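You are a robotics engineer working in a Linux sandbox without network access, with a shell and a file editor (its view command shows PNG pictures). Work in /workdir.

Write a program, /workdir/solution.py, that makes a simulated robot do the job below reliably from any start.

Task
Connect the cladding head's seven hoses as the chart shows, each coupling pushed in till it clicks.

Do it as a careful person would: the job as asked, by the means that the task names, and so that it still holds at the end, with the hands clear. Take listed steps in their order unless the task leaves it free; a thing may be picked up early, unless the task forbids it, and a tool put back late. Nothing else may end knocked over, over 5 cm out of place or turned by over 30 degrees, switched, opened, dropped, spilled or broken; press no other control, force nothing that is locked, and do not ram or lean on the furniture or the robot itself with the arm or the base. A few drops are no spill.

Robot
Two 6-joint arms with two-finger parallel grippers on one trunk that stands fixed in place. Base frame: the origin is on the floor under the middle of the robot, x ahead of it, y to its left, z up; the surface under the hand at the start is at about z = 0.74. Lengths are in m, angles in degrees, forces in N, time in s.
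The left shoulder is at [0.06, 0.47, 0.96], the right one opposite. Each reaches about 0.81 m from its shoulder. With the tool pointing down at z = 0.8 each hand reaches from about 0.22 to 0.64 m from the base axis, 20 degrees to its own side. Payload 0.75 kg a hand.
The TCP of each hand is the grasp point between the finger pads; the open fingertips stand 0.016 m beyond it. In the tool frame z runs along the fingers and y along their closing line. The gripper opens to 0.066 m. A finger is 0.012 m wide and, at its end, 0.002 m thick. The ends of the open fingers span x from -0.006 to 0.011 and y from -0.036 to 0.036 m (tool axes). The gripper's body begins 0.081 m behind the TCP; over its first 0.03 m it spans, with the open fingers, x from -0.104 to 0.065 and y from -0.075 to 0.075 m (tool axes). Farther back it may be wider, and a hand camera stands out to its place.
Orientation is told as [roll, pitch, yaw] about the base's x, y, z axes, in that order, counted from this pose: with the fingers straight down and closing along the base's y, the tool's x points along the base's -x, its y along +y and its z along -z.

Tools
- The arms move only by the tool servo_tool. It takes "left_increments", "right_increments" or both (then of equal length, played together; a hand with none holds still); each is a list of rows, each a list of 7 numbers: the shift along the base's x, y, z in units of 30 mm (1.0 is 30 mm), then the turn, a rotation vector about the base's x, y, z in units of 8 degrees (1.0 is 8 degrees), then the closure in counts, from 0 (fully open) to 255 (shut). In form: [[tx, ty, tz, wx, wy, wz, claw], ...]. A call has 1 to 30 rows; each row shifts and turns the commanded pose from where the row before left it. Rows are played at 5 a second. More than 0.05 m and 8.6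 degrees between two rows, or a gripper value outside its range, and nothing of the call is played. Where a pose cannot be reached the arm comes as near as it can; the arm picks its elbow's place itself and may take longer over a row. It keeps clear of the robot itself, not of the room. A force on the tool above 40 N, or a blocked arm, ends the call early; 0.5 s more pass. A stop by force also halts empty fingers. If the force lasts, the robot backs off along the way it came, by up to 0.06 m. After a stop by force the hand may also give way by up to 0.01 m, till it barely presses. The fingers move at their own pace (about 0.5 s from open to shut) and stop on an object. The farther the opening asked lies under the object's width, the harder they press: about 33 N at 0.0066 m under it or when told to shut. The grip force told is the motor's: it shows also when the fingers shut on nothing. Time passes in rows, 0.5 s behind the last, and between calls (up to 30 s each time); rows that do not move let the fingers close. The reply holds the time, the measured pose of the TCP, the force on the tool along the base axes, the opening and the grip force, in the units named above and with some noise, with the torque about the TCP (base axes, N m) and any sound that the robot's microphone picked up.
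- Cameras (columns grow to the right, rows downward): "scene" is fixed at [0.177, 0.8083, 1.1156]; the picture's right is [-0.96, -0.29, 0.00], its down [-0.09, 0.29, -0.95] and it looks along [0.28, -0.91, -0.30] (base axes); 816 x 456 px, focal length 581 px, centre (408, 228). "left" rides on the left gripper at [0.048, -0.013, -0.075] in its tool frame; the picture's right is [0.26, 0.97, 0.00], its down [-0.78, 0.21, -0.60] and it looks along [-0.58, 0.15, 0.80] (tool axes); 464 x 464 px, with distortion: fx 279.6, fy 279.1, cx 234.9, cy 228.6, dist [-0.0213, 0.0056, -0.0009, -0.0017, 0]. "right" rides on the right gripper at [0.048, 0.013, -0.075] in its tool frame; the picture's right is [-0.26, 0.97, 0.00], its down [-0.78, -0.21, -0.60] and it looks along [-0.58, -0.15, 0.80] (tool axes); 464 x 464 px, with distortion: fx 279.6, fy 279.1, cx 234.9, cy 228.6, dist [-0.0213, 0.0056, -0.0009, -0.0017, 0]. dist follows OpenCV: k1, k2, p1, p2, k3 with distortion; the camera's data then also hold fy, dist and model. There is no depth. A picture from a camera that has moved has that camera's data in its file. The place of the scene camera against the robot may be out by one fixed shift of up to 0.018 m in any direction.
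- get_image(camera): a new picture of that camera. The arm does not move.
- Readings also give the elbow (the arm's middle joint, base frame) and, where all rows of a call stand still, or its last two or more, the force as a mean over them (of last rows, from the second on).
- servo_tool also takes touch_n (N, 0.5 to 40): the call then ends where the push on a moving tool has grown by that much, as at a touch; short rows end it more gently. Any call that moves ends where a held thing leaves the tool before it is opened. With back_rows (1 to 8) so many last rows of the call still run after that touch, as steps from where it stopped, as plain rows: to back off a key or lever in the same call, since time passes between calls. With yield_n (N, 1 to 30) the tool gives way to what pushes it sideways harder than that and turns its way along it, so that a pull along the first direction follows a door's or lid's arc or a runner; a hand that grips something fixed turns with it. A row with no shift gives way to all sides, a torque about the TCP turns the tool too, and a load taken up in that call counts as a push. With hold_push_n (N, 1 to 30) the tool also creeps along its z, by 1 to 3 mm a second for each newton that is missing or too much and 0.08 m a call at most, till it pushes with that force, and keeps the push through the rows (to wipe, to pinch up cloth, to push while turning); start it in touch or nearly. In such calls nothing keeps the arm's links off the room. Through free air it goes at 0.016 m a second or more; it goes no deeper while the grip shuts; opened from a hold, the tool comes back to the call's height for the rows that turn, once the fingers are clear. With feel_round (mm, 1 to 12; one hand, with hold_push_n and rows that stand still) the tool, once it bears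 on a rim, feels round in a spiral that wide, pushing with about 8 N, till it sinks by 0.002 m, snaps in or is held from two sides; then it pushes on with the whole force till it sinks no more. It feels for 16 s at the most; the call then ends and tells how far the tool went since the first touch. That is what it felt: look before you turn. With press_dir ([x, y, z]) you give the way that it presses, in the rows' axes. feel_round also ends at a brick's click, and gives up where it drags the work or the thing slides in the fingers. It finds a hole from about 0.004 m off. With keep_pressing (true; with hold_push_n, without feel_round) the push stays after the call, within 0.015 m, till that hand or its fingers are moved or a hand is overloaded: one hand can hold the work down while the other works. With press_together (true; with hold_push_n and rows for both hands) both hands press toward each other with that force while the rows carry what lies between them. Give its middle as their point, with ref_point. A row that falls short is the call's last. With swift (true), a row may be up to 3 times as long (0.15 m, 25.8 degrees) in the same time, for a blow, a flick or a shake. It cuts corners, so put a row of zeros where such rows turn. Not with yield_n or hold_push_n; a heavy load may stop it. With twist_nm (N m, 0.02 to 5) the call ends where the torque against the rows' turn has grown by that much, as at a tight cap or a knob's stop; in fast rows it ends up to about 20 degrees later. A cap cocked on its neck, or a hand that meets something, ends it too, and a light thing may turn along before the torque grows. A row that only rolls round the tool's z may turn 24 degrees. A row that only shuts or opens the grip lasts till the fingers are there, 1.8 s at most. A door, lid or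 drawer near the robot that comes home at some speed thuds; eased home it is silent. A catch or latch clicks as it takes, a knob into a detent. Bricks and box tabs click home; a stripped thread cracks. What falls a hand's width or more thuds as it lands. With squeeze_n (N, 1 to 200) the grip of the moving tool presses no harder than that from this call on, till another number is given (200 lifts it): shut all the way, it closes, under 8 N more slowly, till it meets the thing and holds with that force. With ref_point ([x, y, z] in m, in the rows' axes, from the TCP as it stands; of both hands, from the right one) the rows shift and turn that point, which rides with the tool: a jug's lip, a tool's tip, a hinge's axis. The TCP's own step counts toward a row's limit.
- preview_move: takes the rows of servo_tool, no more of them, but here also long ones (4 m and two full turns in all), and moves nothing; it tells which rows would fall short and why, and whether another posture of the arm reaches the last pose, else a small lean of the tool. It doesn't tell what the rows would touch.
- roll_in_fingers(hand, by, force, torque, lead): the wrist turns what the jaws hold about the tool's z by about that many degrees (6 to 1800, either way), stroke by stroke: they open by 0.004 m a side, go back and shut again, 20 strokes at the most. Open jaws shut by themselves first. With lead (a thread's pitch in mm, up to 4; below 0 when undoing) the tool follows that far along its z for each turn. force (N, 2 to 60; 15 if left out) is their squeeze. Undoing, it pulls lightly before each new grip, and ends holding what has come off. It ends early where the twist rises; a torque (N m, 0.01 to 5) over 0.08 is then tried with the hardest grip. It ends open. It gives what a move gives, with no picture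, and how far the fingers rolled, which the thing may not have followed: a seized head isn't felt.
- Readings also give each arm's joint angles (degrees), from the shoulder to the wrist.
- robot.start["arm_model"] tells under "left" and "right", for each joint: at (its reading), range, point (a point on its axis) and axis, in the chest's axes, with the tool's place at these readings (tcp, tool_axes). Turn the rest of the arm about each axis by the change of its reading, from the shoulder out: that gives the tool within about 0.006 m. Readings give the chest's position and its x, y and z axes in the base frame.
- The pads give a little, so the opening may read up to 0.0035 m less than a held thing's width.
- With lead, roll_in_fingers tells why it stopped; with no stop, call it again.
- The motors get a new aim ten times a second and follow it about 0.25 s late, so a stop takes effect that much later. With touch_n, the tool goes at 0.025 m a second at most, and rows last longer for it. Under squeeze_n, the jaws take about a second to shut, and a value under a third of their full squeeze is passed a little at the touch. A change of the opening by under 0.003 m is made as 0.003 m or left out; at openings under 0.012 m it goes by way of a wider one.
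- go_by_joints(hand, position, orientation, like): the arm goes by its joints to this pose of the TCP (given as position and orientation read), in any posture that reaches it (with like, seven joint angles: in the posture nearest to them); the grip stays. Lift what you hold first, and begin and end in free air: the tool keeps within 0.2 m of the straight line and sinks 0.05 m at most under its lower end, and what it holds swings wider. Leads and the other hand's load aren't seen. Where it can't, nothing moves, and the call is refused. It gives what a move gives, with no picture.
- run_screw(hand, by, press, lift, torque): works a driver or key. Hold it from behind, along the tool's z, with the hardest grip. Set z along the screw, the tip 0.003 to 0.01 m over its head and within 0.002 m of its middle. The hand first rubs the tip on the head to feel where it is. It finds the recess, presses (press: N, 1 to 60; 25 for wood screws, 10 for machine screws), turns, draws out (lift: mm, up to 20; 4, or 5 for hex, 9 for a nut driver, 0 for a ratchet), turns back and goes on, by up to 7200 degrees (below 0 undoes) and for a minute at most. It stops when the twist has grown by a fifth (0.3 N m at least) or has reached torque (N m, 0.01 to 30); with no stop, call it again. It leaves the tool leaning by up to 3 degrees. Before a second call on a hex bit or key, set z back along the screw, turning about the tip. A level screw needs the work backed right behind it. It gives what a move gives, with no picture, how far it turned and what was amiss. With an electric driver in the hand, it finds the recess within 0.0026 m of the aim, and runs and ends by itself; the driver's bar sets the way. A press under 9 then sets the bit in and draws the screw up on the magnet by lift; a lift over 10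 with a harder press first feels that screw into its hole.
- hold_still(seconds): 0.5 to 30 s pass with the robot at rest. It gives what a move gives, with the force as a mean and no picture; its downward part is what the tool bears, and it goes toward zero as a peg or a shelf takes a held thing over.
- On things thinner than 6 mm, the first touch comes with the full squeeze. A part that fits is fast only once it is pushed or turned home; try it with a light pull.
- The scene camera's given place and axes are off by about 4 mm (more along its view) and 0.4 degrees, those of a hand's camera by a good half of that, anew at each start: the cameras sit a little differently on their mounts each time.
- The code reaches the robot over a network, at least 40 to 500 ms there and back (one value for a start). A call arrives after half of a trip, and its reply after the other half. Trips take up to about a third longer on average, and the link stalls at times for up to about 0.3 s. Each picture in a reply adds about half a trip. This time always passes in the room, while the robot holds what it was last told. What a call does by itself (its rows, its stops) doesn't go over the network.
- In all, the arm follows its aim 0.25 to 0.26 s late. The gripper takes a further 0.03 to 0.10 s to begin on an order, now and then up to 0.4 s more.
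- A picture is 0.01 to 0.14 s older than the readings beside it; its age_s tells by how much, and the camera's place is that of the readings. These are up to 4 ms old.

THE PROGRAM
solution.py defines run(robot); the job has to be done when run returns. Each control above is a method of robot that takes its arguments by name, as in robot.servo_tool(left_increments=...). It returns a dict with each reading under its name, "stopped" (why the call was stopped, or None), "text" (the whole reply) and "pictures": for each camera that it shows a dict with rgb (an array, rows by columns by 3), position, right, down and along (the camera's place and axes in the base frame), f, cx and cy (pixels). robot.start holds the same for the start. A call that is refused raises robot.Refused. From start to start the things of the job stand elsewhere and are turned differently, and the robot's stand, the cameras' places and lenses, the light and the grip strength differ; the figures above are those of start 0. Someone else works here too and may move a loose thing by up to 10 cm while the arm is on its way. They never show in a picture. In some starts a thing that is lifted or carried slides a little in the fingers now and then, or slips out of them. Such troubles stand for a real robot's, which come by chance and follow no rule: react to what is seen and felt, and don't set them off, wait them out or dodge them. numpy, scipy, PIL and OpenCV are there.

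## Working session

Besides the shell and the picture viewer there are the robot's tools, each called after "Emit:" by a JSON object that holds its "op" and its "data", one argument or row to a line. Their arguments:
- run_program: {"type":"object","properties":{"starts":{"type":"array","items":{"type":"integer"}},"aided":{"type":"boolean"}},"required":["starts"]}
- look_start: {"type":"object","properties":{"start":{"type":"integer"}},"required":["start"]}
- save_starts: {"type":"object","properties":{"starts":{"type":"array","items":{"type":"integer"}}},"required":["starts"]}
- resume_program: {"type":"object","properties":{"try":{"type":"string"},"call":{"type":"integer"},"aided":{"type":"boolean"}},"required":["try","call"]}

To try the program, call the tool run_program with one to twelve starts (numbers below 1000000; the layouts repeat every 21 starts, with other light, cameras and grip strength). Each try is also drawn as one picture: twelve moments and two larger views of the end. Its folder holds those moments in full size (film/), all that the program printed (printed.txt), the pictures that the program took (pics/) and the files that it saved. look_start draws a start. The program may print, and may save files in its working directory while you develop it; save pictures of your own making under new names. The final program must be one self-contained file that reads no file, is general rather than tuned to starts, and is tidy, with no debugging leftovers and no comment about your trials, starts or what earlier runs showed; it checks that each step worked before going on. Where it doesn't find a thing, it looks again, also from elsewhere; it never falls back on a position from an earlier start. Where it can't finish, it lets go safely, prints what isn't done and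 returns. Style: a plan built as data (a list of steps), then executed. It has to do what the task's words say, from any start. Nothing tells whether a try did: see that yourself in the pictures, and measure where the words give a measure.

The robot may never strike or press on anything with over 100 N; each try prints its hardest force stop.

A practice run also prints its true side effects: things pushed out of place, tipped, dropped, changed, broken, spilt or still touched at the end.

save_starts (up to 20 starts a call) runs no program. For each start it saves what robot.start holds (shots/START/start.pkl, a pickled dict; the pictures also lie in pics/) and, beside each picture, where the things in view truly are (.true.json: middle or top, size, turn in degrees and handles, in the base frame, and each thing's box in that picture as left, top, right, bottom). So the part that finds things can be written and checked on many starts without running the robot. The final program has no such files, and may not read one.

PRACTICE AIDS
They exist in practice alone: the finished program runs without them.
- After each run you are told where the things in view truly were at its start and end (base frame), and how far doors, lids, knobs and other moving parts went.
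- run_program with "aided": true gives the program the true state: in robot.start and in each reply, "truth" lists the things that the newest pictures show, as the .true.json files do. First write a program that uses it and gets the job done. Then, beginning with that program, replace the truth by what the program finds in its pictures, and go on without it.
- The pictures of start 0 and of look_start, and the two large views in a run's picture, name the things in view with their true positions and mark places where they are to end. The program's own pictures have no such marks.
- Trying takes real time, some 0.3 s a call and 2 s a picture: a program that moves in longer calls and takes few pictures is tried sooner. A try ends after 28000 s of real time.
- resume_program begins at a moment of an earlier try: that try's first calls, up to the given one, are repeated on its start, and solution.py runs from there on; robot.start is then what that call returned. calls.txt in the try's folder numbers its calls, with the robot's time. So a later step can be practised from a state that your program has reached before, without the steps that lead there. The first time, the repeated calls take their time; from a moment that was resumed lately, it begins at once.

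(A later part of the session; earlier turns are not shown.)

View /workdir/tmp/a.png

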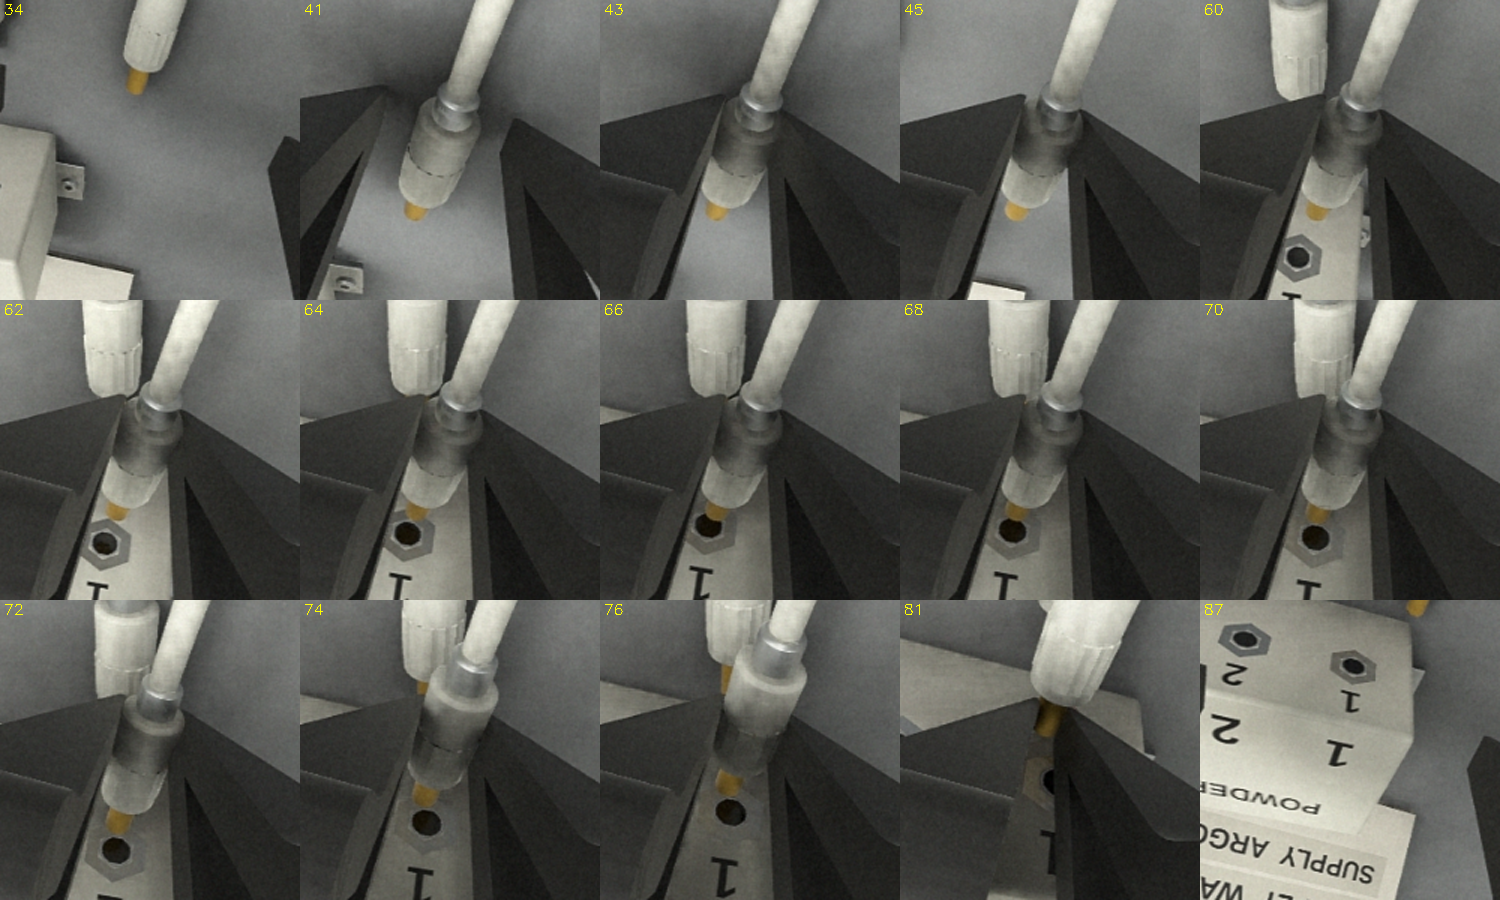

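View /workdir/tmp/b.png

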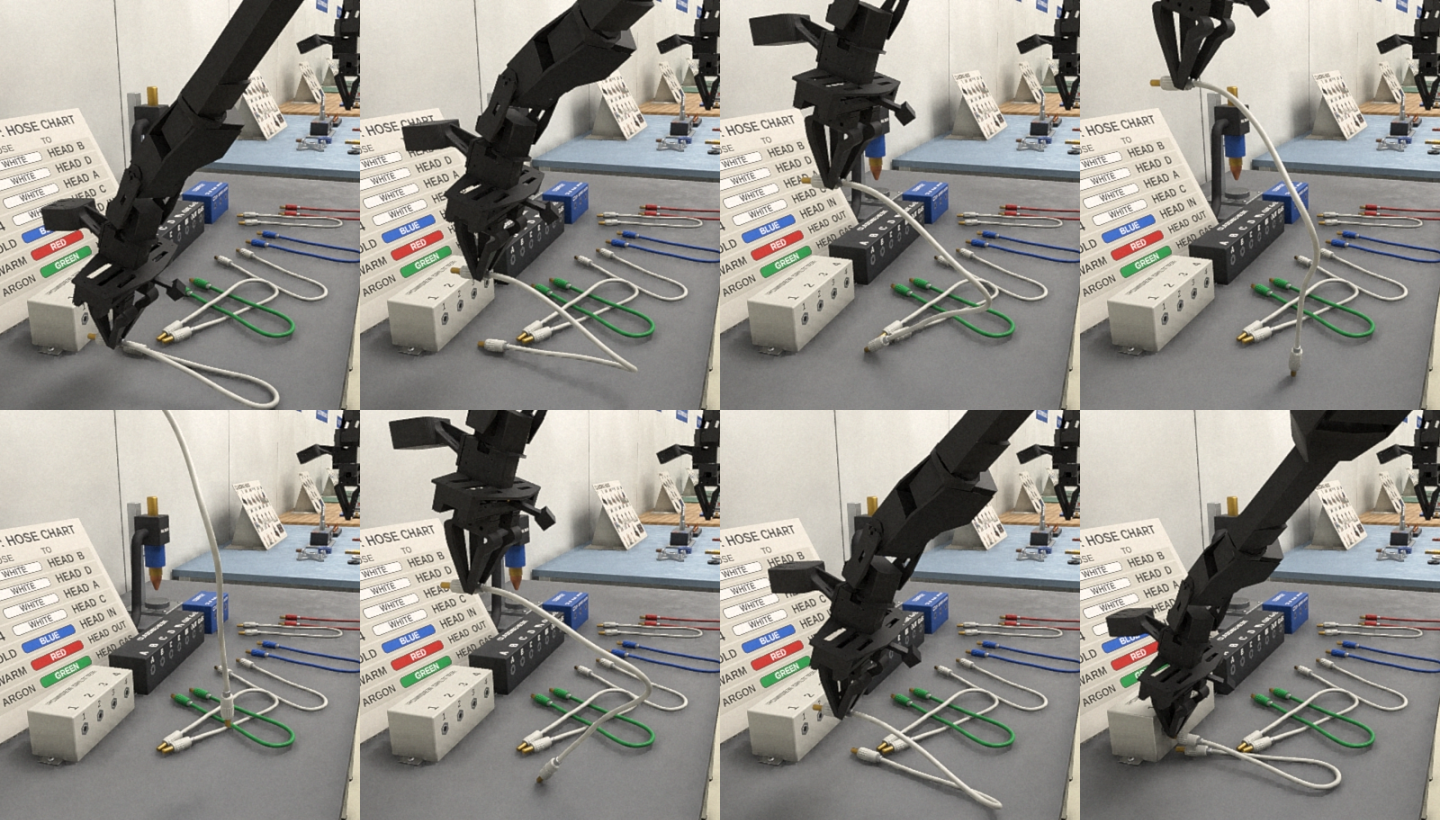

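```bash
cd /workdir; ls; wc -l parts/*.py *.py; cat parts/p00_head.py parts/p10_model.py
```

```text
__pycache__
build.py
c1.py
c2.py
c3.py
c4.py
c5.py
c6.py
devhook.py
devlib.py
dv.py
exp1.py
exp_base.py
kin.py
mont.py
parts
pics
runs
shots
sol.py
solution.py
start0
t_blk.py
t_blk2.py
t_blk3.py
t_cal.py
tmp
   119 parts/p00_head.py
   105 parts/p10_model.py
   126 parts/p20_chart.py
   111 parts/p30_ports.py
    89 parts/p50_hand.py
    74 parts/p60_cell.py
     8 build.py
    13 c1.py
    68 c2.py
    31 c3.py
    16 c4.py
    36 c5.py
    24 c6.py
    27 devhook.py
    40 devlib.py
    20 dv.py
    37 exp1.py
    30 exp_base.py
    35 kin.py
    11 mont.py
   654 sol.py
   693 solution.py
    30 t_blk.py
    25 t_blk2.py
    24 t_blk3.py
    18 t_cal.py
  2464 total
"""Connects the cladding head's seven hoses as the chart shows."""
import base64
import itertools
import zlib
from dataclasses import dataclass, field

import cv2
import numpy as np
from scipy import ndimage
from scipy.optimize import least_squares, linear_sum_assignment
from scipy.spatial.transform import Rotation

TABLE_Z = 0.74
HANDS = ("left", "right")
SIDE = {"left": 1.0, "right": -1.0}
UP = np.array([0.0, 0.0, 1.0])
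TOOL_DOWN = np.diag([-1.0, 1.0, -1.0])


class Trouble(Exception):
    """A step did not work."""


# ---------------------------------------------------------------- geometry

def unit(v):
    v = np.asarray(v, float)
    return v / np.maximum(np.linalg.norm(v, axis=-1, keepdims=True), 1e-12)


def turn(v):
    """The rotation matrix of a rotation vector."""
    return cv2.Rodrigues(np.asarray(v, float))[0]


def turn_of(R):
    """The rotation vector of a rotation matrix."""
    return Rotation.from_matrix(R).as_rotvec()


def heading(yaw):
    return np.array([np.cos(yaw), np.sin(yaw), 0.0])


def yaw_of(v):
    return float(np.arctan2(v[1], v[0]))


def wrap(angle):
    return (angle + np.pi) % (2 * np.pi) - np.pi


def hand_axes(yaw, pitch, roll=0.0):
    """Tool axes with the fingers leaning ahead by pitch and rolled about the heading."""
    return turn(UP * yaw) @ turn([roll, 0, 0]) @ turn([0, -pitch, 0]) @ TOOL_DOWN


def sample(image, uv, outside=0.0):
    """Bilinear look-up of an image at pixel places of any shape."""
    flat = np.nan_to_num(uv.reshape(-1, 2), nan=-9.0).astype(np.float32)
    width = 1024
    flat = np.vstack([flat, np.zeros((-len(flat) % width, 2), np.float32)])
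    values = cv2.remap(image, flat.reshape(-1, width, 2), None, cv2.INTER_LINEAR,
                       borderValue=(outside,) * 4)
    values = values.reshape((-1,) + image.shape[2:])[:uv.size // 2]
    return values.reshape(uv.shape[:-1] + image.shape[2:])


def peak(score):
    """Column, row and height of the highest point of a score map, between pixels."""
    _, best, _, (x, y) = cv2.minMaxLoc(score)
    if not (0 < x < score.shape[1] - 1 and 0 < y < score.shape[0] - 1):
        return x, y, -1.0

    def vertex(a, b):
        return 0.5 * (a - b) / min(a - 2 * best + b, -1e-9)
    return (x + vertex(score[y, x - 1], score[y, x + 1]),
            y + vertex(score[y - 1, x], score[y + 1, x]), best)


def camera_pose(picture):
    axes = np.array([picture["right"], picture["down"], picture["along"]], float).T
    return np.array(picture["position"], float), Rotation.from_matrix(axes).as_matrix()


class View:
    """A hand camera's picture with its lens and its place in the base frame."""

    def __init__(self, picture, hand, joints):
        self.hand, self.joints = hand, joints
        self.rgb = np.ascontiguousarray(picture["rgb"])
        self.grey = cv2.cvtColor(self.rgb, cv2.COLOR_RGB2GRAY).astype(np.float32)
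        self.told = self.p, self.R = camera_pose(picture)
        self.K = np.array([[picture["f"], 0, picture["cx"]],
                           [0, picture.get("fy", picture["f"]), picture["cy"]], [0, 0, 1.0]])
        self.dist = np.array(picture.get("dist", [0.0] * 5), float)
        self.free = np.ones(self.grey.shape, np.float32)

    def project(self, points, pose=None):
        p, R = pose or (self.p, self.R)
        c = (np.asarray(points, float) - p) @ R
        depth = np.maximum(c[..., 2], 1e-4)
        x, y = np.clip(c[..., 0] / depth, -2, 2), np.clip(c[..., 1] / depth, -2, 2)
        k1, k2, p1, p2, k3 = self.dist
        r = x * x + y * y
        gain = 1 + r * (k1 + r * (k2 + r * k3))
        u = x * gain + 2 * p1 * x * y + p2 * (r + 2 * x * x)
        v = y * gain + p1 * (r + 2 * y * y) + 2 * p2 * x * y
        return np.stack([self.K[0, 0] * u + self.K[0, 2], self.K[1, 1] * v + self.K[1, 2]], -1)

    def rays(self, uv):
        flat = cv2.undistortPoints(np.asarray(uv, float).reshape(-1, 1, 2), self.K, self.dist)
        return unit(np.c_[flat.reshape(-1, 2), np.ones(len(flat))]) @ self.R.T

    def at_height(self, uv, z):
        rays = self.rays(uv)
        return self.p + rays * ((z - self.p[2]) / np.minimum(rays[:, 2], -1e-3))[:, None]


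# ---------------------------------------------------------------- the arm's model

JOINTS = [0, 1, 3, 4, 5, 6]
# Joint offsets, the camera's shift and turn on its mount, and the joints' give per N m.
ERROR_MEAN = np.r_[np.zeros(12), np.radians([0.0, 0.04, 0.28, 0.12])]
ERROR_SPREAD = np.r_[np.radians([0.8, 0.5, 0.5, 2.0, 2.0, 2.5]), [0.0025] * 3,
                     np.radians([0.3] * 3), np.radians([0.02, 0.04, 0.1, 0.1])]


class ArmModel:
    """Kinematics of one arm, and how its true poses differ from those that are read."""

    def __init__(self, start, hand):
        model, chest = start["arm_model"][hand], np.array(start["chest position"])
        self.q0 = np.radians(model["at"])[JOINTS]
        self.points = np.array(model["point"])[JOINTS] + chest
        self.axes = unit(np.array(model["axis"])[JOINTS])
        self.limits = np.radians(model["range"])[JOINTS]
        self.p0 = np.array(model["tcp"]) + chest
        self.R0 = Rotation.from_matrix(np.array(model["tool_axes"]).T).as_matrix()
        p, R = camera_pose(start["pictures"][hand])
        self.mount = self.R0.T @ (p - self.p0), self.R0.T @ R
        self.errors = ERROR_MEAN.copy()

    def chain(self, q):
        """The tool's pose, and a point on each joint's axis with that axis."""
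        R, t = np.eye(3), np.zeros(3)
        points, axes = np.empty((6, 3)), np.empty((6, 3))
        for i in range(6):
            points[i], axes[i] = R @ self.points[i] + t, R @ self.axes[i]
            R = R @ turn(self.axes[i] * (q[i] - self.q0[i]))
            t = points[i] - R @ self.points[i]
        return R @ self.p0 + t, R @ self.R0, points, axes

    def solve(self, p, R, q):
        """Joint angles near q for a pose, or None."""
        for _ in range(40):
            at, axes_now, points, axes = self.chain(q)
            miss = np.r_[p - at, 0.2 * cv2.Rodrigues(R @ axes_now.T)[0].ravel()]
            if np.linalg.norm(miss) < 5e-5:
                return q
            J = np.vstack([np.cross(axes, at - points).T, 0.2 * axes.T])
            step = J.T @ np.linalg.solve(J @ J.T + 2e-6 * np.eye(6), miss)
            step *= min(1.0, 0.4 / np.abs(step).max())
            q = np.clip(q + step, self.limits[:, 0], self.limits[:, 1])
        return None

    def seed(self, p, R):
        """Joint angles with the elbow up and the wrist bent forward that come near a pose, or None."""
        shoulder, elbow, wrist = self.points[[1, 2, 4]]
        upper, fore = np.linalg.norm(elbow - shoulder), np.linalg.norm(wrist - elbow)

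        def angles(span):
            length = np.linalg.norm(span)
            lift = np.arccos(np.clip((upper ** 2 + length ** 2 - fore ** 2) / (2 * upper * length), -1, 1))
            bend = np.arccos(np.clip((length ** 2 - upper ** 2 - fore ** 2) / (2 * upper * fore), -1, 1))
            return np.array([yaw_of(span) * self.axes[0, 2], -lift - np.arcsin(span[2] / length), bend])
        span = p + R @ self.R0.T @ (wrist - self.p0) - shoulder
        if not 0.12 < np.linalg.norm(span) < upper + fore:
            return None
        q = np.r_[self.q0[:3] + angles(span) - angles(wrist - shoulder), 0.0, 0.0, 0.0]
        q[0] = wrap(q[0])
        _, straight, _, axes = self.chain(q)
        forearm, bending = unit(axes[3]), np.cross(axes[4], straight[:, 2])
        aside = R[:, 2] - forearm * (R[:, 2] @ forearm)
        q[3] = np.arctan2(np.cross(bending, aside) @ forearm, bending @ aside)
        q[4] = np.arccos(np.clip(R[:, 2] @ straight[:, 2], -1, 1))
        _, bent, _, axes = self.chain(q)
        q[5] = turn_of(R @ bent.T) @ axes[5]
        return q

    def weight_torques(self, q):
        _, R, points, axes = self.chain(q)
        links = [(1, 0.8, (points[1] + points[2]) / 2), (2, 0.8, (points[2] + points[4]) / 2),
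                 (5, 1.0, points[4] + 0.09 * R[:, 2] - 0.015 * R[:, 0])]
        torques = np.zeros(6)
        for last, mass, centre in links:
            levers = np.cross(centre - points, -9.8 * mass * UP)
            torques[:last + 1] += (axes * levers).sum(1)[:last + 1]
        return torques

    def offsets(self, torques, errors):
        return errors[:6] + np.r_[0, errors[12:], 0] * torques

    def true_tool(self, q, p, R):
        """Where the tool is when its joints read q and its pose reads p, R."""
        p_read, R_read = self.chain(q)[:2]
        p_true, R_true = self.chain(q + self.offsets(self.weight_torques(q), self.errors))[:2]
        return p_true + p - p_read, R_true @ R_read.T @ R

    def told_tool(self, view):
        """The tool's pose as read when a picture was taken."""
        R = view.told[1] @ self.mount[1].T
        return view.told[0] - R @ self.mount[0], R

    def camera_on(self, p, R, errors):
        return p + R @ (self.mount[0] + errors[6:9]), R @ turn(errors[9:12]) @ self.mount[1]

    def place(self, view):
        """Gives a view the true poses of its tool and its camera."""
        view.tool = self.true_tool(view.joints, *self.told_tool(view))
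        view.p, view.R = self.camera_on(*view.tool, self.errors)
        return view
```

```bash
cd /workdir; cat parts/p30_ports.py parts/p50_hand.py parts/p60_cell.py
```

```text
# ---------------------------------------------------------------- the row of ports

PORT_Z = 0.7775
PORT_NAMES = ["1", "2", "3", "4", "A", "B", "C", "D", "IN", "OUT", "GAS", "COLD", "WARM", "ARGON"]
PORT_OFFSETS = np.arange(14) * 0.038 + np.repeat([0.0, 0.054, 0.108], [4, 7, 3])
HOLE = cv2.GaussianBlur((np.hypot(*np.mgrid[-12:13, -12:13]) > 6.8).astype(np.float32), (0, 0), 1.2)
HOLE_PIXEL = 0.0005


def port_places(row):
    """The mouths of the ports in a row whose first one is at x, y and whose bores run along yaw."""
    return np.array([row[0], row[1], PORT_Z]) + PORT_OFFSETS[:, None] * heading(row[2] - np.pi / 2)


def face_grid(centre, yaw, half_width, half_height):
    across, down = np.meshgrid(np.arange(-half_width, half_width + 1), np.arange(-half_height, half_height + 1))
    return centre + HOLE_PIXEL * (across[..., None] * heading(yaw - np.pi / 2) - down[..., None] * UP)


def hole_scores(view, grid):
    """How much each place of a grid on the blocks' front looks like an empty port."""
    uv = view.project(grid)
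    seen = cv2.erode((sample(view.free, uv) > 0.99).astype(np.uint8), np.ones(HOLE.shape))[12:-12, 12:-12]
    return cv2.matchTemplate(sample(view.grey, uv), HOLE, cv2.TM_CCOEFF_NORMED) * seen


def find_hole(view, centre, yaw, reach):
    """The pixel of an empty port within reach of where it should be, or None."""
    n = int(reach / HOLE_PIXEL)
    x, y, score = peak(hole_scores(view, face_grid(centre, yaw, n + 12, n + 12)))
    if score < 0.75:
        return None
    return view.project(centre + HOLE_PIXEL * ((x - n) * heading(yaw - np.pi / 2) - (y - n) * UP))


def find_row(views):
    """The row of ports that most sights of a hole agree with, and how many ports were seen."""
    origins, rays = [], []
    grid = face_grid(np.array([0.55, 0.0, PORT_Z]), 0.0, 1200, 120)
    for view in views:
        scores = hole_scores(view, grid)
        tops = (scores > 0.75) & (scores == cv2.dilate(scores, np.ones((15, 15))))
        for spot in grid[12:-12, 12:-12][tops]:
            if np.linalg.norm(spot - view.p) < 0.4:
                origins.append(view.p)
                rays.append(unit(spot - view.p))
    if len(rays) < 6:
        return None, 0
    origins, rays = np.array(origins), np.array(rays)
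    spots = origins + rays * ((PORT_Z - origins[:, 2]) / np.minimum(rays[:, 2], -0.05))[:, None]
    best = (0, 0, None)
    for yaw in np.radians(np.arange(-12, 12.1, 0.5)):
        firsts = (spots[:, None] - PORT_OFFSETS[:, None] * heading(yaw - np.pi / 2)).reshape(-1, 3)
        apart = firsts[:, None] - firsts
        near = (np.abs(apart @ heading(yaw)) < 0.006) & (np.abs(apart @ heading(yaw + np.pi / 2)) < 0.005)
        per_port = near.reshape(len(firsts), -1, 14).sum(1)
        votes = np.sqrt(per_port).sum(1)
        i = votes.argmax()
        if votes[i] > best[0]:
            best = (votes[i], np.count_nonzero(per_port[i]), np.r_[firsts[near[i]].mean(0)[:2], yaw])
    return best[2], best[1]


def gauge(models, sightings, row=None, holes=()):
    """Fits the arms' errors and the places of the chart and the ports to what was seen.

    sightings holds (view, pose in the chart's frame, covariance), holes (view, port, pixel).
    Returns the chart's place, the row of ports and how badly each sighting and hole fits."""
    views = {id(item[0]): item[0] for item in (*sightings, *holes)}
    readings = {}
    for key, view in views.items():
        model = models[view.hand]
        told, read = model.told_tool(view), model.chain(view.joints)
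        readings[key] = model.weight_torques(view.joints), told[0] - read[0], read[1].T @ told[1]
    weights = [np.linalg.inv(np.linalg.cholesky(covariance)) for _, _, covariance in sightings]
    guesses = []
    for view, (p, R), _ in sightings:
        axes = view.told[1] @ R.T
        guesses.append([*(view.told[0] - axes @ p)[:2], yaw_of(axes[:, 2])])

    def errors_of(x, hand):
        return ERROR_MEAN + ERROR_SPREAD * x[6:].reshape(2, -1)[HANDS.index(hand)]

    def misfits(x):
        cameras = {}
        for key, view in views.items():
            model, errors, (torques, dp, dR) = models[view.hand], errors_of(x, view.hand), readings[key]
            tool = model.chain(view.joints + model.offsets(torques, errors))
            cameras[key] = model.camera_on(tool[0] + dp, tool[1] @ dR, errors)
        (corner, axes), ports = chart_frame(x[:3]), port_places(x[3:6])
        rows = []
        for (view, (p, R), _), weight in zip(sightings, weights):
            at, looks = cameras[id(view)]
            rows.append(weight @ np.r_[(at - corner) @ axes - p, cv2.Rodrigues(axes.T @ looks @ R.T)[0].ravel()])
        return rows + [(view.project(ports[port], cameras[id(view)]) - uv) / 0.6 for view, port, uv in holes]

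    first = np.r_[np.median(guesses, 0), np.zeros(3) if row is None else row]
    x = np.r_[first, np.zeros(2 * len(ERROR_MEAN))]
    trust = np.ones(len(sightings) + len(holes))

    def weighted(x):
        return np.concatenate([rows * t for rows, t in zip(misfits(x), trust)] + [x[:6] - first, x[6:]])
    for _ in range(4):
        x = least_squares(weighted, x, max_nfev=4, x_scale="jac").x
        badness = np.array([np.sqrt(np.mean(rows ** 2)) for rows in misfits(x)])
        trust = 1 / np.sqrt(1 + (badness / max(2.0, 1.5 * np.median(badness))) ** 4)
    for hand in HANDS:
        models[hand].errors = errors_of(x, hand)
    return x[:3], x[3:6], badness


# ---------------------------------------------------------------- the hands

OPEN, SHUT = 0.066, 0.0


class Hand:
    """One arm. Its poses are true ones, with the gauged errors taken out."""

    def __init__(self, robot, name):
        self.robot, self.name, self.side = robot, name, SIDE[name]
        self.model = ArmModel(robot.start, name)
        self.opening = OPEN
        self.open_free = None
        self.take_readings(robot.start)
        self.aim = self.told

    def take_readings(self, reply):
        self.q = np.radians(reply[f"{self.name}_joint angles"])[JOINTS]
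        angles = Rotation.from_euler("xyz", reply[f"{self.name}_orientation"], degrees=True)
        self.told = np.array(reply[f"{self.name}_position"]), angles.as_matrix() @ TOOL_DOWN
        self.force = np.array(reply[f"{self.name}_force"])
        self.width = reply[f"{self.name}_gripper_width"]
        self.stopped = reply["stopped"]
        self.clicked = "click" in reply["text"].lower()
        self.p, self.R = self.model.true_tool(self.q, *self.told)

    def look(self):
        picture = self.robot.get_image(camera=self.name)["pictures"][self.name]
        view = self.model.place(View(picture, self.name, self.q))
        if self.open_free is not None and self.opening == OPEN:
            view.free = self.open_free
        return view

    def posture(self, p, R, near=None):
        """The joint readings that put the tool at a pose with the wrist bent forward, or None."""
        model = self.model
        for seed in ([] if near is None else [near]) + [model.seed(p, R)]:
            q = None if seed is None else model.solve(p, R, seed)
            if q is not None and q[4] > 0:
                return q - model.offsets(model.weight_torques(q), model.errors)
        return None

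    def play(self, poses, **options):
        """Commands a run of poses, given as they would be read, one to a row."""
        claw = int(round(255 * (1 - self.opening / OPEN)))
        rows = []
        for p, R in poses:
            shift, spin = p - self.aim[0], np.degrees(turn_of(R @ self.aim[1].T))
            n = int(max(np.linalg.norm(shift) / 0.048, np.linalg.norm(spin) / 8.4)) + 1
            rows += [[*map(float, shift / n / 0.03), *map(float, spin / n / 8), claw]] * n
            self.aim = p, R
        for i in range(0, len(rows), 30):
            self.take_readings(self.robot.servo_tool(**{f"{self.name}_increments": rows[i:i + 30]}, **options))
            if self.stopped:
                self.aim = self.told
                break

    def travel(self, postures, speed=0.2, **options):
        """Goes through postures, turning the joints evenly from one to the next."""
        poses, last = [], self.q
        for q in postures:
            (p0, R0), (p1, R1) = self.model.chain(last)[:2], self.model.chain(q)[:2]
            n = int(max(np.linalg.norm(p1 - p0) / (0.2 * speed), np.linalg.norm(turn_of(R1 @ R0.T)) / 0.12,
                        np.abs(q - last).max() / 0.25)) + 1
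            poses += [self.model.chain(last + (q - last) * (i + 1) / n)[:2] for i in range(n)]
            last = q
        self.play(poses, **options)
        # The command is not told; it is taken to lie near where the arm comes to rest.
        self.aim = (self.aim[0] + 0.3 * (self.told[0] - self.aim[0]),
                    turn(0.3 * turn_of(self.told[1] @ self.aim[1].T)) @ self.aim[1])

    def nudge(self, shift, spin=np.zeros(3), rows=1, **options):
        """Shifts and turns the command."""
        p, R = self.aim
        self.play([(p + shift * (i + 1) / rows, turn(spin * (i + 1) / rows) @ R) for i in range(rows)], **options)

    def settle(self, p, R, within=0.001, tries=4):
        """Works the tool up to a pose against the joints' friction."""
        for _ in range(tries):
            shift, spin = p - self.p, turn_of(R @ self.R.T)
            if np.linalg.norm(shift) < within and np.linalg.norm(spin) < within * 15:
                break
            self.nudge(shift, spin)

    def grip(self, opening):
        self.opening = opening
        self.nudge(np.zeros(3))


# ---------------------------------------------------------------- the work place

class Cell:
    """The robot at its bench, with what it has found out about it."""

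    def __init__(self, robot):
        self.hands = {name: Hand(robot, name) for name in HANDS}
        self.models = {name: hand.model for name, hand in self.hands.items()}
        self.row = self.ports = self.letters = None

    def rest(self, hand):
        q = hand.posture(np.array([0.27, hand.side * 0.36, 1.0]), hand_axes(0, 0))
        if np.abs(q - hand.q).max() > 0.1:
            hand.travel([q])

    def call(self, name):
        """The hand of that name, with the other one out of its way."""
        self.rest(self.hands[HANDS[1 - HANDS.index(name)]])
        return self.hands[name]

    def gauge_arms(self):
        """Finds the arms' errors from sights of the chart and the ports, and reads the chart."""
        finder, views, sightings, middle = ChartFinder(), [], [], np.array([0.76, 0.12, 0.0])
        # x, y (to the hand's own side), z, and the hand's turn away from the chart, pitch and roll in degrees
        stations = [(0.36, 0.30, 1.00, 0, 0, 0), (0.42, 0.36, 0.86, 25, 10, -20), (0.44, 0.20, 0.85, -20, 15, 20),
                    (0.33, 0.12, 0.98, 15, 20, 15), (0.43, 0.03, 0.85, 10, 25, -20), (0.38, 0.02, 0.92, -15, 0, -25),
                    (0.34, 0.22, 0.87, 0, 10, 0)]
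        for name in HANDS:
            hand, own = self.call(name), []
            for x, y, z, away, pitch, roll in stations:
                p = np.array([x, hand.side * y, z])
                yaw = 0.75 * yaw_of(middle - p) + hand.side * np.radians(away)
                q = hand.posture(p, hand_axes(yaw, np.radians(pitch), hand.side * np.radians(roll)))
                if q is None or q[4] < 0.2:
                    continue
                hand.travel([q])
                own.append(hand.look())
                found = finder.sighting(own[-1])
                if found:
                    sightings.append((own[-1], *found))
                    p, R = found[0]
                    middle = own[-1].p + own[-1].R @ R.T @ (on_sheet([210, 120]) - p)
            hand.open_free = finger_free(own)
            for view in own:
                view.free = hand.open_free
            views += own
        chart, _, bad0 = gauge(self.models, sightings)
        for view in views:
            self.models[view.hand].place(view)
        row, seen = find_row(views)
        for reach in (0.007, 0.003):
            holes = [(view, i, uv) for view in views for i, port in enumerate(port_places(row))
                     if np.linalg.norm(port - view.p) < 0.33 and (uv := find_hole(view, port, row[2], reach)) is not None]
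            chart, row, bad = gauge(self.models, sightings, row, holes)
            for view in views:
                self.models[view.hand].place(view)
        self.row, self.ports = row, dict(zip(PORT_NAMES, port_places(row)))
        self.letters = read_letters(sightings)
        for hand in self.hands.values():
            hand.p, hand.R = hand.model.true_tool(hand.q, *hand.told)
        note("gauge", len(views), [sum(s[0].hand == h for s in sightings) for h in HANDS], "seen", seen, "holes", len(holes), "bad", np.percentile(bad, [50, 90, 100]), "row", row, self.letters)
        for h in HANDS:
            e = self.models[h].errors
            note("  ", np.degrees(e[:6]).round(2), (e[6:9] * 1000).round(1), np.degrees(e[9:]).round(2))
        return views


def finger_free(views):
    """The part of a hand's pictures that its open fingers leave free."""
    brightest = np.max([view.rgb.max(2) / np.percentile(view.grey, 75) for view in views], 0)
    dark = cv2.morphologyEx((brightest < 0.55).astype(np.uint8), cv2.MORPH_OPEN, np.ones((5, 5)))
    return 1 - cv2.dilate(dark, np.ones((5, 5))).astype(np.float32)
```

```bash
cd /workdir; cat devhook.py exp1.py dv.py mont.py build.py; ls runs
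```

```text
# ---- development logging (not part of the final program)
import pickle, time, os
np.set_printoptions(precision=4, suppress=True, linewidth=200)
T0 = time.time(); CALLS = [0]; TRUTH = [None]; CLOCK = [0]
def note(*a):
    with open('notes.txt', 'a') as f: print(f'[{CALLS[0]} {CLOCK[0]:.0f}s {time.time()-T0:.0f}r]', *a, file=f)
class Spy:
    def __init__(s, robot): s.robot = robot; s.start = robot.start; s.Refused = robot.Refused
    def __getattr__(s, name):
        def call(**kw):
            r = getattr(s.robot, name)(**kw); CALLS[0] += 1
            if 'clock' in r: CLOCK[0] = r['clock']
            if r.get('truth'): TRUTH[0] = r['truth']
            extra = [l for l in r['text'].split('\n') if not l.startswith(('left', 'right', 'chest', 'clock', 'taken'))]
            if extra or r.get('stopped'): note('   >>', r.get('stopped'), extra)
            return r
        return call
_look = Hand.look
def look(self, *a, **k):
    v = _look(self, *a, **k); os.makedirs('v', exist_ok=True); v.n = CALLS[0]
    d = {k: x for k, x in v.__dict__.items() if k not in ('grey', 'free', 'rgb')}
    d.update(png=cv2.imencode('.png', v.rgb[..., ::-1])[1], truth=TRUTH[0], width=self.width, opening=self.opening)
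    pickle.dump(d, open(f'v/{CALLS[0]:04d}.pkl', 'wb')); return v
Hand.look = look
def keep(cell):
    pickle.dump(dict(errors={h: m.errors for h, m in cell.models.items()}, row=cell.row, letters=cell.letters,
                     free={h: k.open_free.astype(np.uint8) for h, k in cell.hands.items()}, start={k: v for k, v in cell.hands['left'].robot.start.items()}), open('cal.pkl', 'wb'))
exec(open('/workdir/devhook.py').read())
def run(robot):
    robot=Spy(robot); cell=Cell(robot); cell.gauge_arms(); keep(cell)
    h=cell.call('left')
    def st(tag): note(tag,h.p,'F',h.force,'w',h.width,'q',np.degrees(h.q).round(),'lag',((h.aim[0]-h.told[0])*1000).round(1))
    def scene(): robot.get_image(camera='scene')
    def coup(i): return [t for t in TRUTH[0] if 'coupling' in t['name']][i]
    PITCH=np.radians(20)
    def pick(i):
        scene(); t=coup(i); yaw=wrap(np.radians(t['yaw']+90)); a=heading(yaw); R=hand_axes(yaw,PITCH)
        c=np.array(t['centre'])-0.008*a+[0.002,-0.002,0]
        tcp=c-R[:,2]*0.0085
        h.opening=OPEN; h.travel([h.posture(tcp+UP*0.09,R),h.posture(tcp+UP*0.05,R)]); st('hover'); h.look()
        h.opening=0.03; h.travel([h.posture(tcp+UP*0.012,R)]); h.settle(tcp+UP*0.008,R); st('low')
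        h.settle(tcp,R); st('down'); note('err',h.p-tcp); h.look()
        h.grip(SHUT); st('shut'); h.look(); 
        h.travel([h.posture(tcp+UP*0.06,R)]); st('up'); h.look(); scene(); t=coup(i); note('truth',t,'in tool',(np.array(t['centre'])-h.p)@h.R)
        return R.T@(c+0.029*a-tcp)
    def plug(i,name,tip,off=np.zeros(3)):
        R=hand_axes(cell.row[2],PITCH); a=heading(cell.row[2]); goal=cell.ports[name]+off-R@tip
        h.travel([h.posture(goal-0.04*a+UP*0.03,R),h.posture(goal-0.03*a,R)]); st('front'); h.look()
        for d in (0.02,0.012,0.006,0.002,-0.002,-0.006,-0.01,-0.014):
            h.nudge(goal-d*a-h.p,turn_of(R@h.R.T)); st(f'd {d}'); note('    err',((h.p-goal)*1000).round(1),np.degrees(turn_of(h.R@R.T)).round(1)); h.look()
            if h.clicked: break
        for k in range(8):
            if h.clicked or h.stopped: break
            h.nudge(0.006*a); st('push'); note('    err',((h.p-goal)*1000).round(1),np.degrees(turn_of(h.R@R.T)).round(1))
        h.look(); scene(); note('truth',coup(i),'port',cell.ports[name])
        h.nudge(h.told[0]-h.aim[0]); h.grip(0.03); st('open'); h.travel([h.posture(h.p+UP*0.07-0.02*a,R)]); h.grip(OPEN); h.look(); scene(); note('truth',coup(i))
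    tip=pick(0)
    # hang it
    for z in (0.9,1.0,1.1,1.2):
        h.travel([h.posture(np.array([0.45,0.33,z]),hand_axes(0,PITCH))]); scene(); note(z,coup(0),coup(1))
    for z in (1.0,0.85):
        h.travel([h.posture(np.array([0.45,0.33,z]),hand_axes(0,PITCH))],speed=0.1); scene(); note(z,coup(0),coup(1))
    plug(0,'1',tip)
    cell.rest(h); scene()
from sol import *
import pickle,glob
from mont import mont
np.set_printoptions(precision=4,suppress=True,linewidth=180)
def rundir(r): return sorted(glob.glob(f'/workdir/runs/{r}*'))[0] if not r.startswith('/') else r
def cal(r): return pickle.load(open(rundir(r)+'/cal.pkl','rb'))
def views(r,lo=0,hi=99999,place=True):
    C=cal(r); M={h:ArmModel(C['start'],h) for h in HANDS}; out=[]
    for h in HANDS: M[h].errors=C['errors'][h]
    for f in sorted(glob.glob(rundir(r)+'/v/*.pkl')):
        if not lo<=int(f[-8:-4])<=hi: continue
        d=pickle.load(open(f,'rb')); v=View.__new__(View); v.__dict__.update(d)
        v.rgb=np.ascontiguousarray(cv2.imdecode(d['png'],1)[...,::-1]); v.grey=cv2.cvtColor(v.rgb,cv2.COLOR_RGB2GRAY).astype(np.float32)
        v.free=C['free'][v.hand].astype(np.float32) if d['opening']==OPEN else np.ones(v.grey.shape,np.float32)
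        if place: M[v.hand].place(v)
        out.append(v)
    return out
def bgr(v): 
    im=np.ascontiguousarray(v.rgb[...,::-1]).copy(); return im
def label(im,t): cv2.putText(im,str(t),(3,14),0,0.5,(0,255,255),1); return im
import cv2,sys,numpy as np
def mont(files,out,cols,scale=1):
    ims=[cv2.imread(f) if isinstance(f,str) else f for f in files]
    ims=[cv2.resize(i,None,fx=scale,fy=scale,interpolation=cv2.INTER_CUBIC if scale>1 else cv2.INTER_AREA) for i in ims]
    h=max(i.shape[0] for i in ims);w=max(i.shape[1] for i in ims)
    rows=(len(ims)+cols-1)//cols
    M=np.zeros((rows*h,cols*w,3),np.uint8)
    for k,i in enumerate(ims): M[k//cols*h:k//cols*h+i.shape[0],k%cols*w:k%cols*w+i.shape[1]]=i
    cv2.imwrite(out,M)
if __name__=='__main__':
    mont(sys.argv[4:],sys.argv[1],int(sys.argv[2]),float(sys.argv[3]))
import glob,textwrap,sys
def source(extra=''):
    s=''.join(open(f).read() for f in sorted(glob.glob('/workdir/parts/p*.py')))
    s=s.replace('@@INK@@','\n'.join(textwrap.wrap(open('/workdir/parts/ink.b64').read(),100)))
    return s.rstrip()+'\n'+extra
if __name__=='__main__':
    open('/workdir/sol.py','w').write(source())
    if len(sys.argv)>1: open('/workdir/solution.py','w').write(source('' if sys.argv[1]=='final' else '\n\n'+open(sys.argv[1]).read()))
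003_start0
005_start0
005_start2
005_start21
005_start5
006_start0
```

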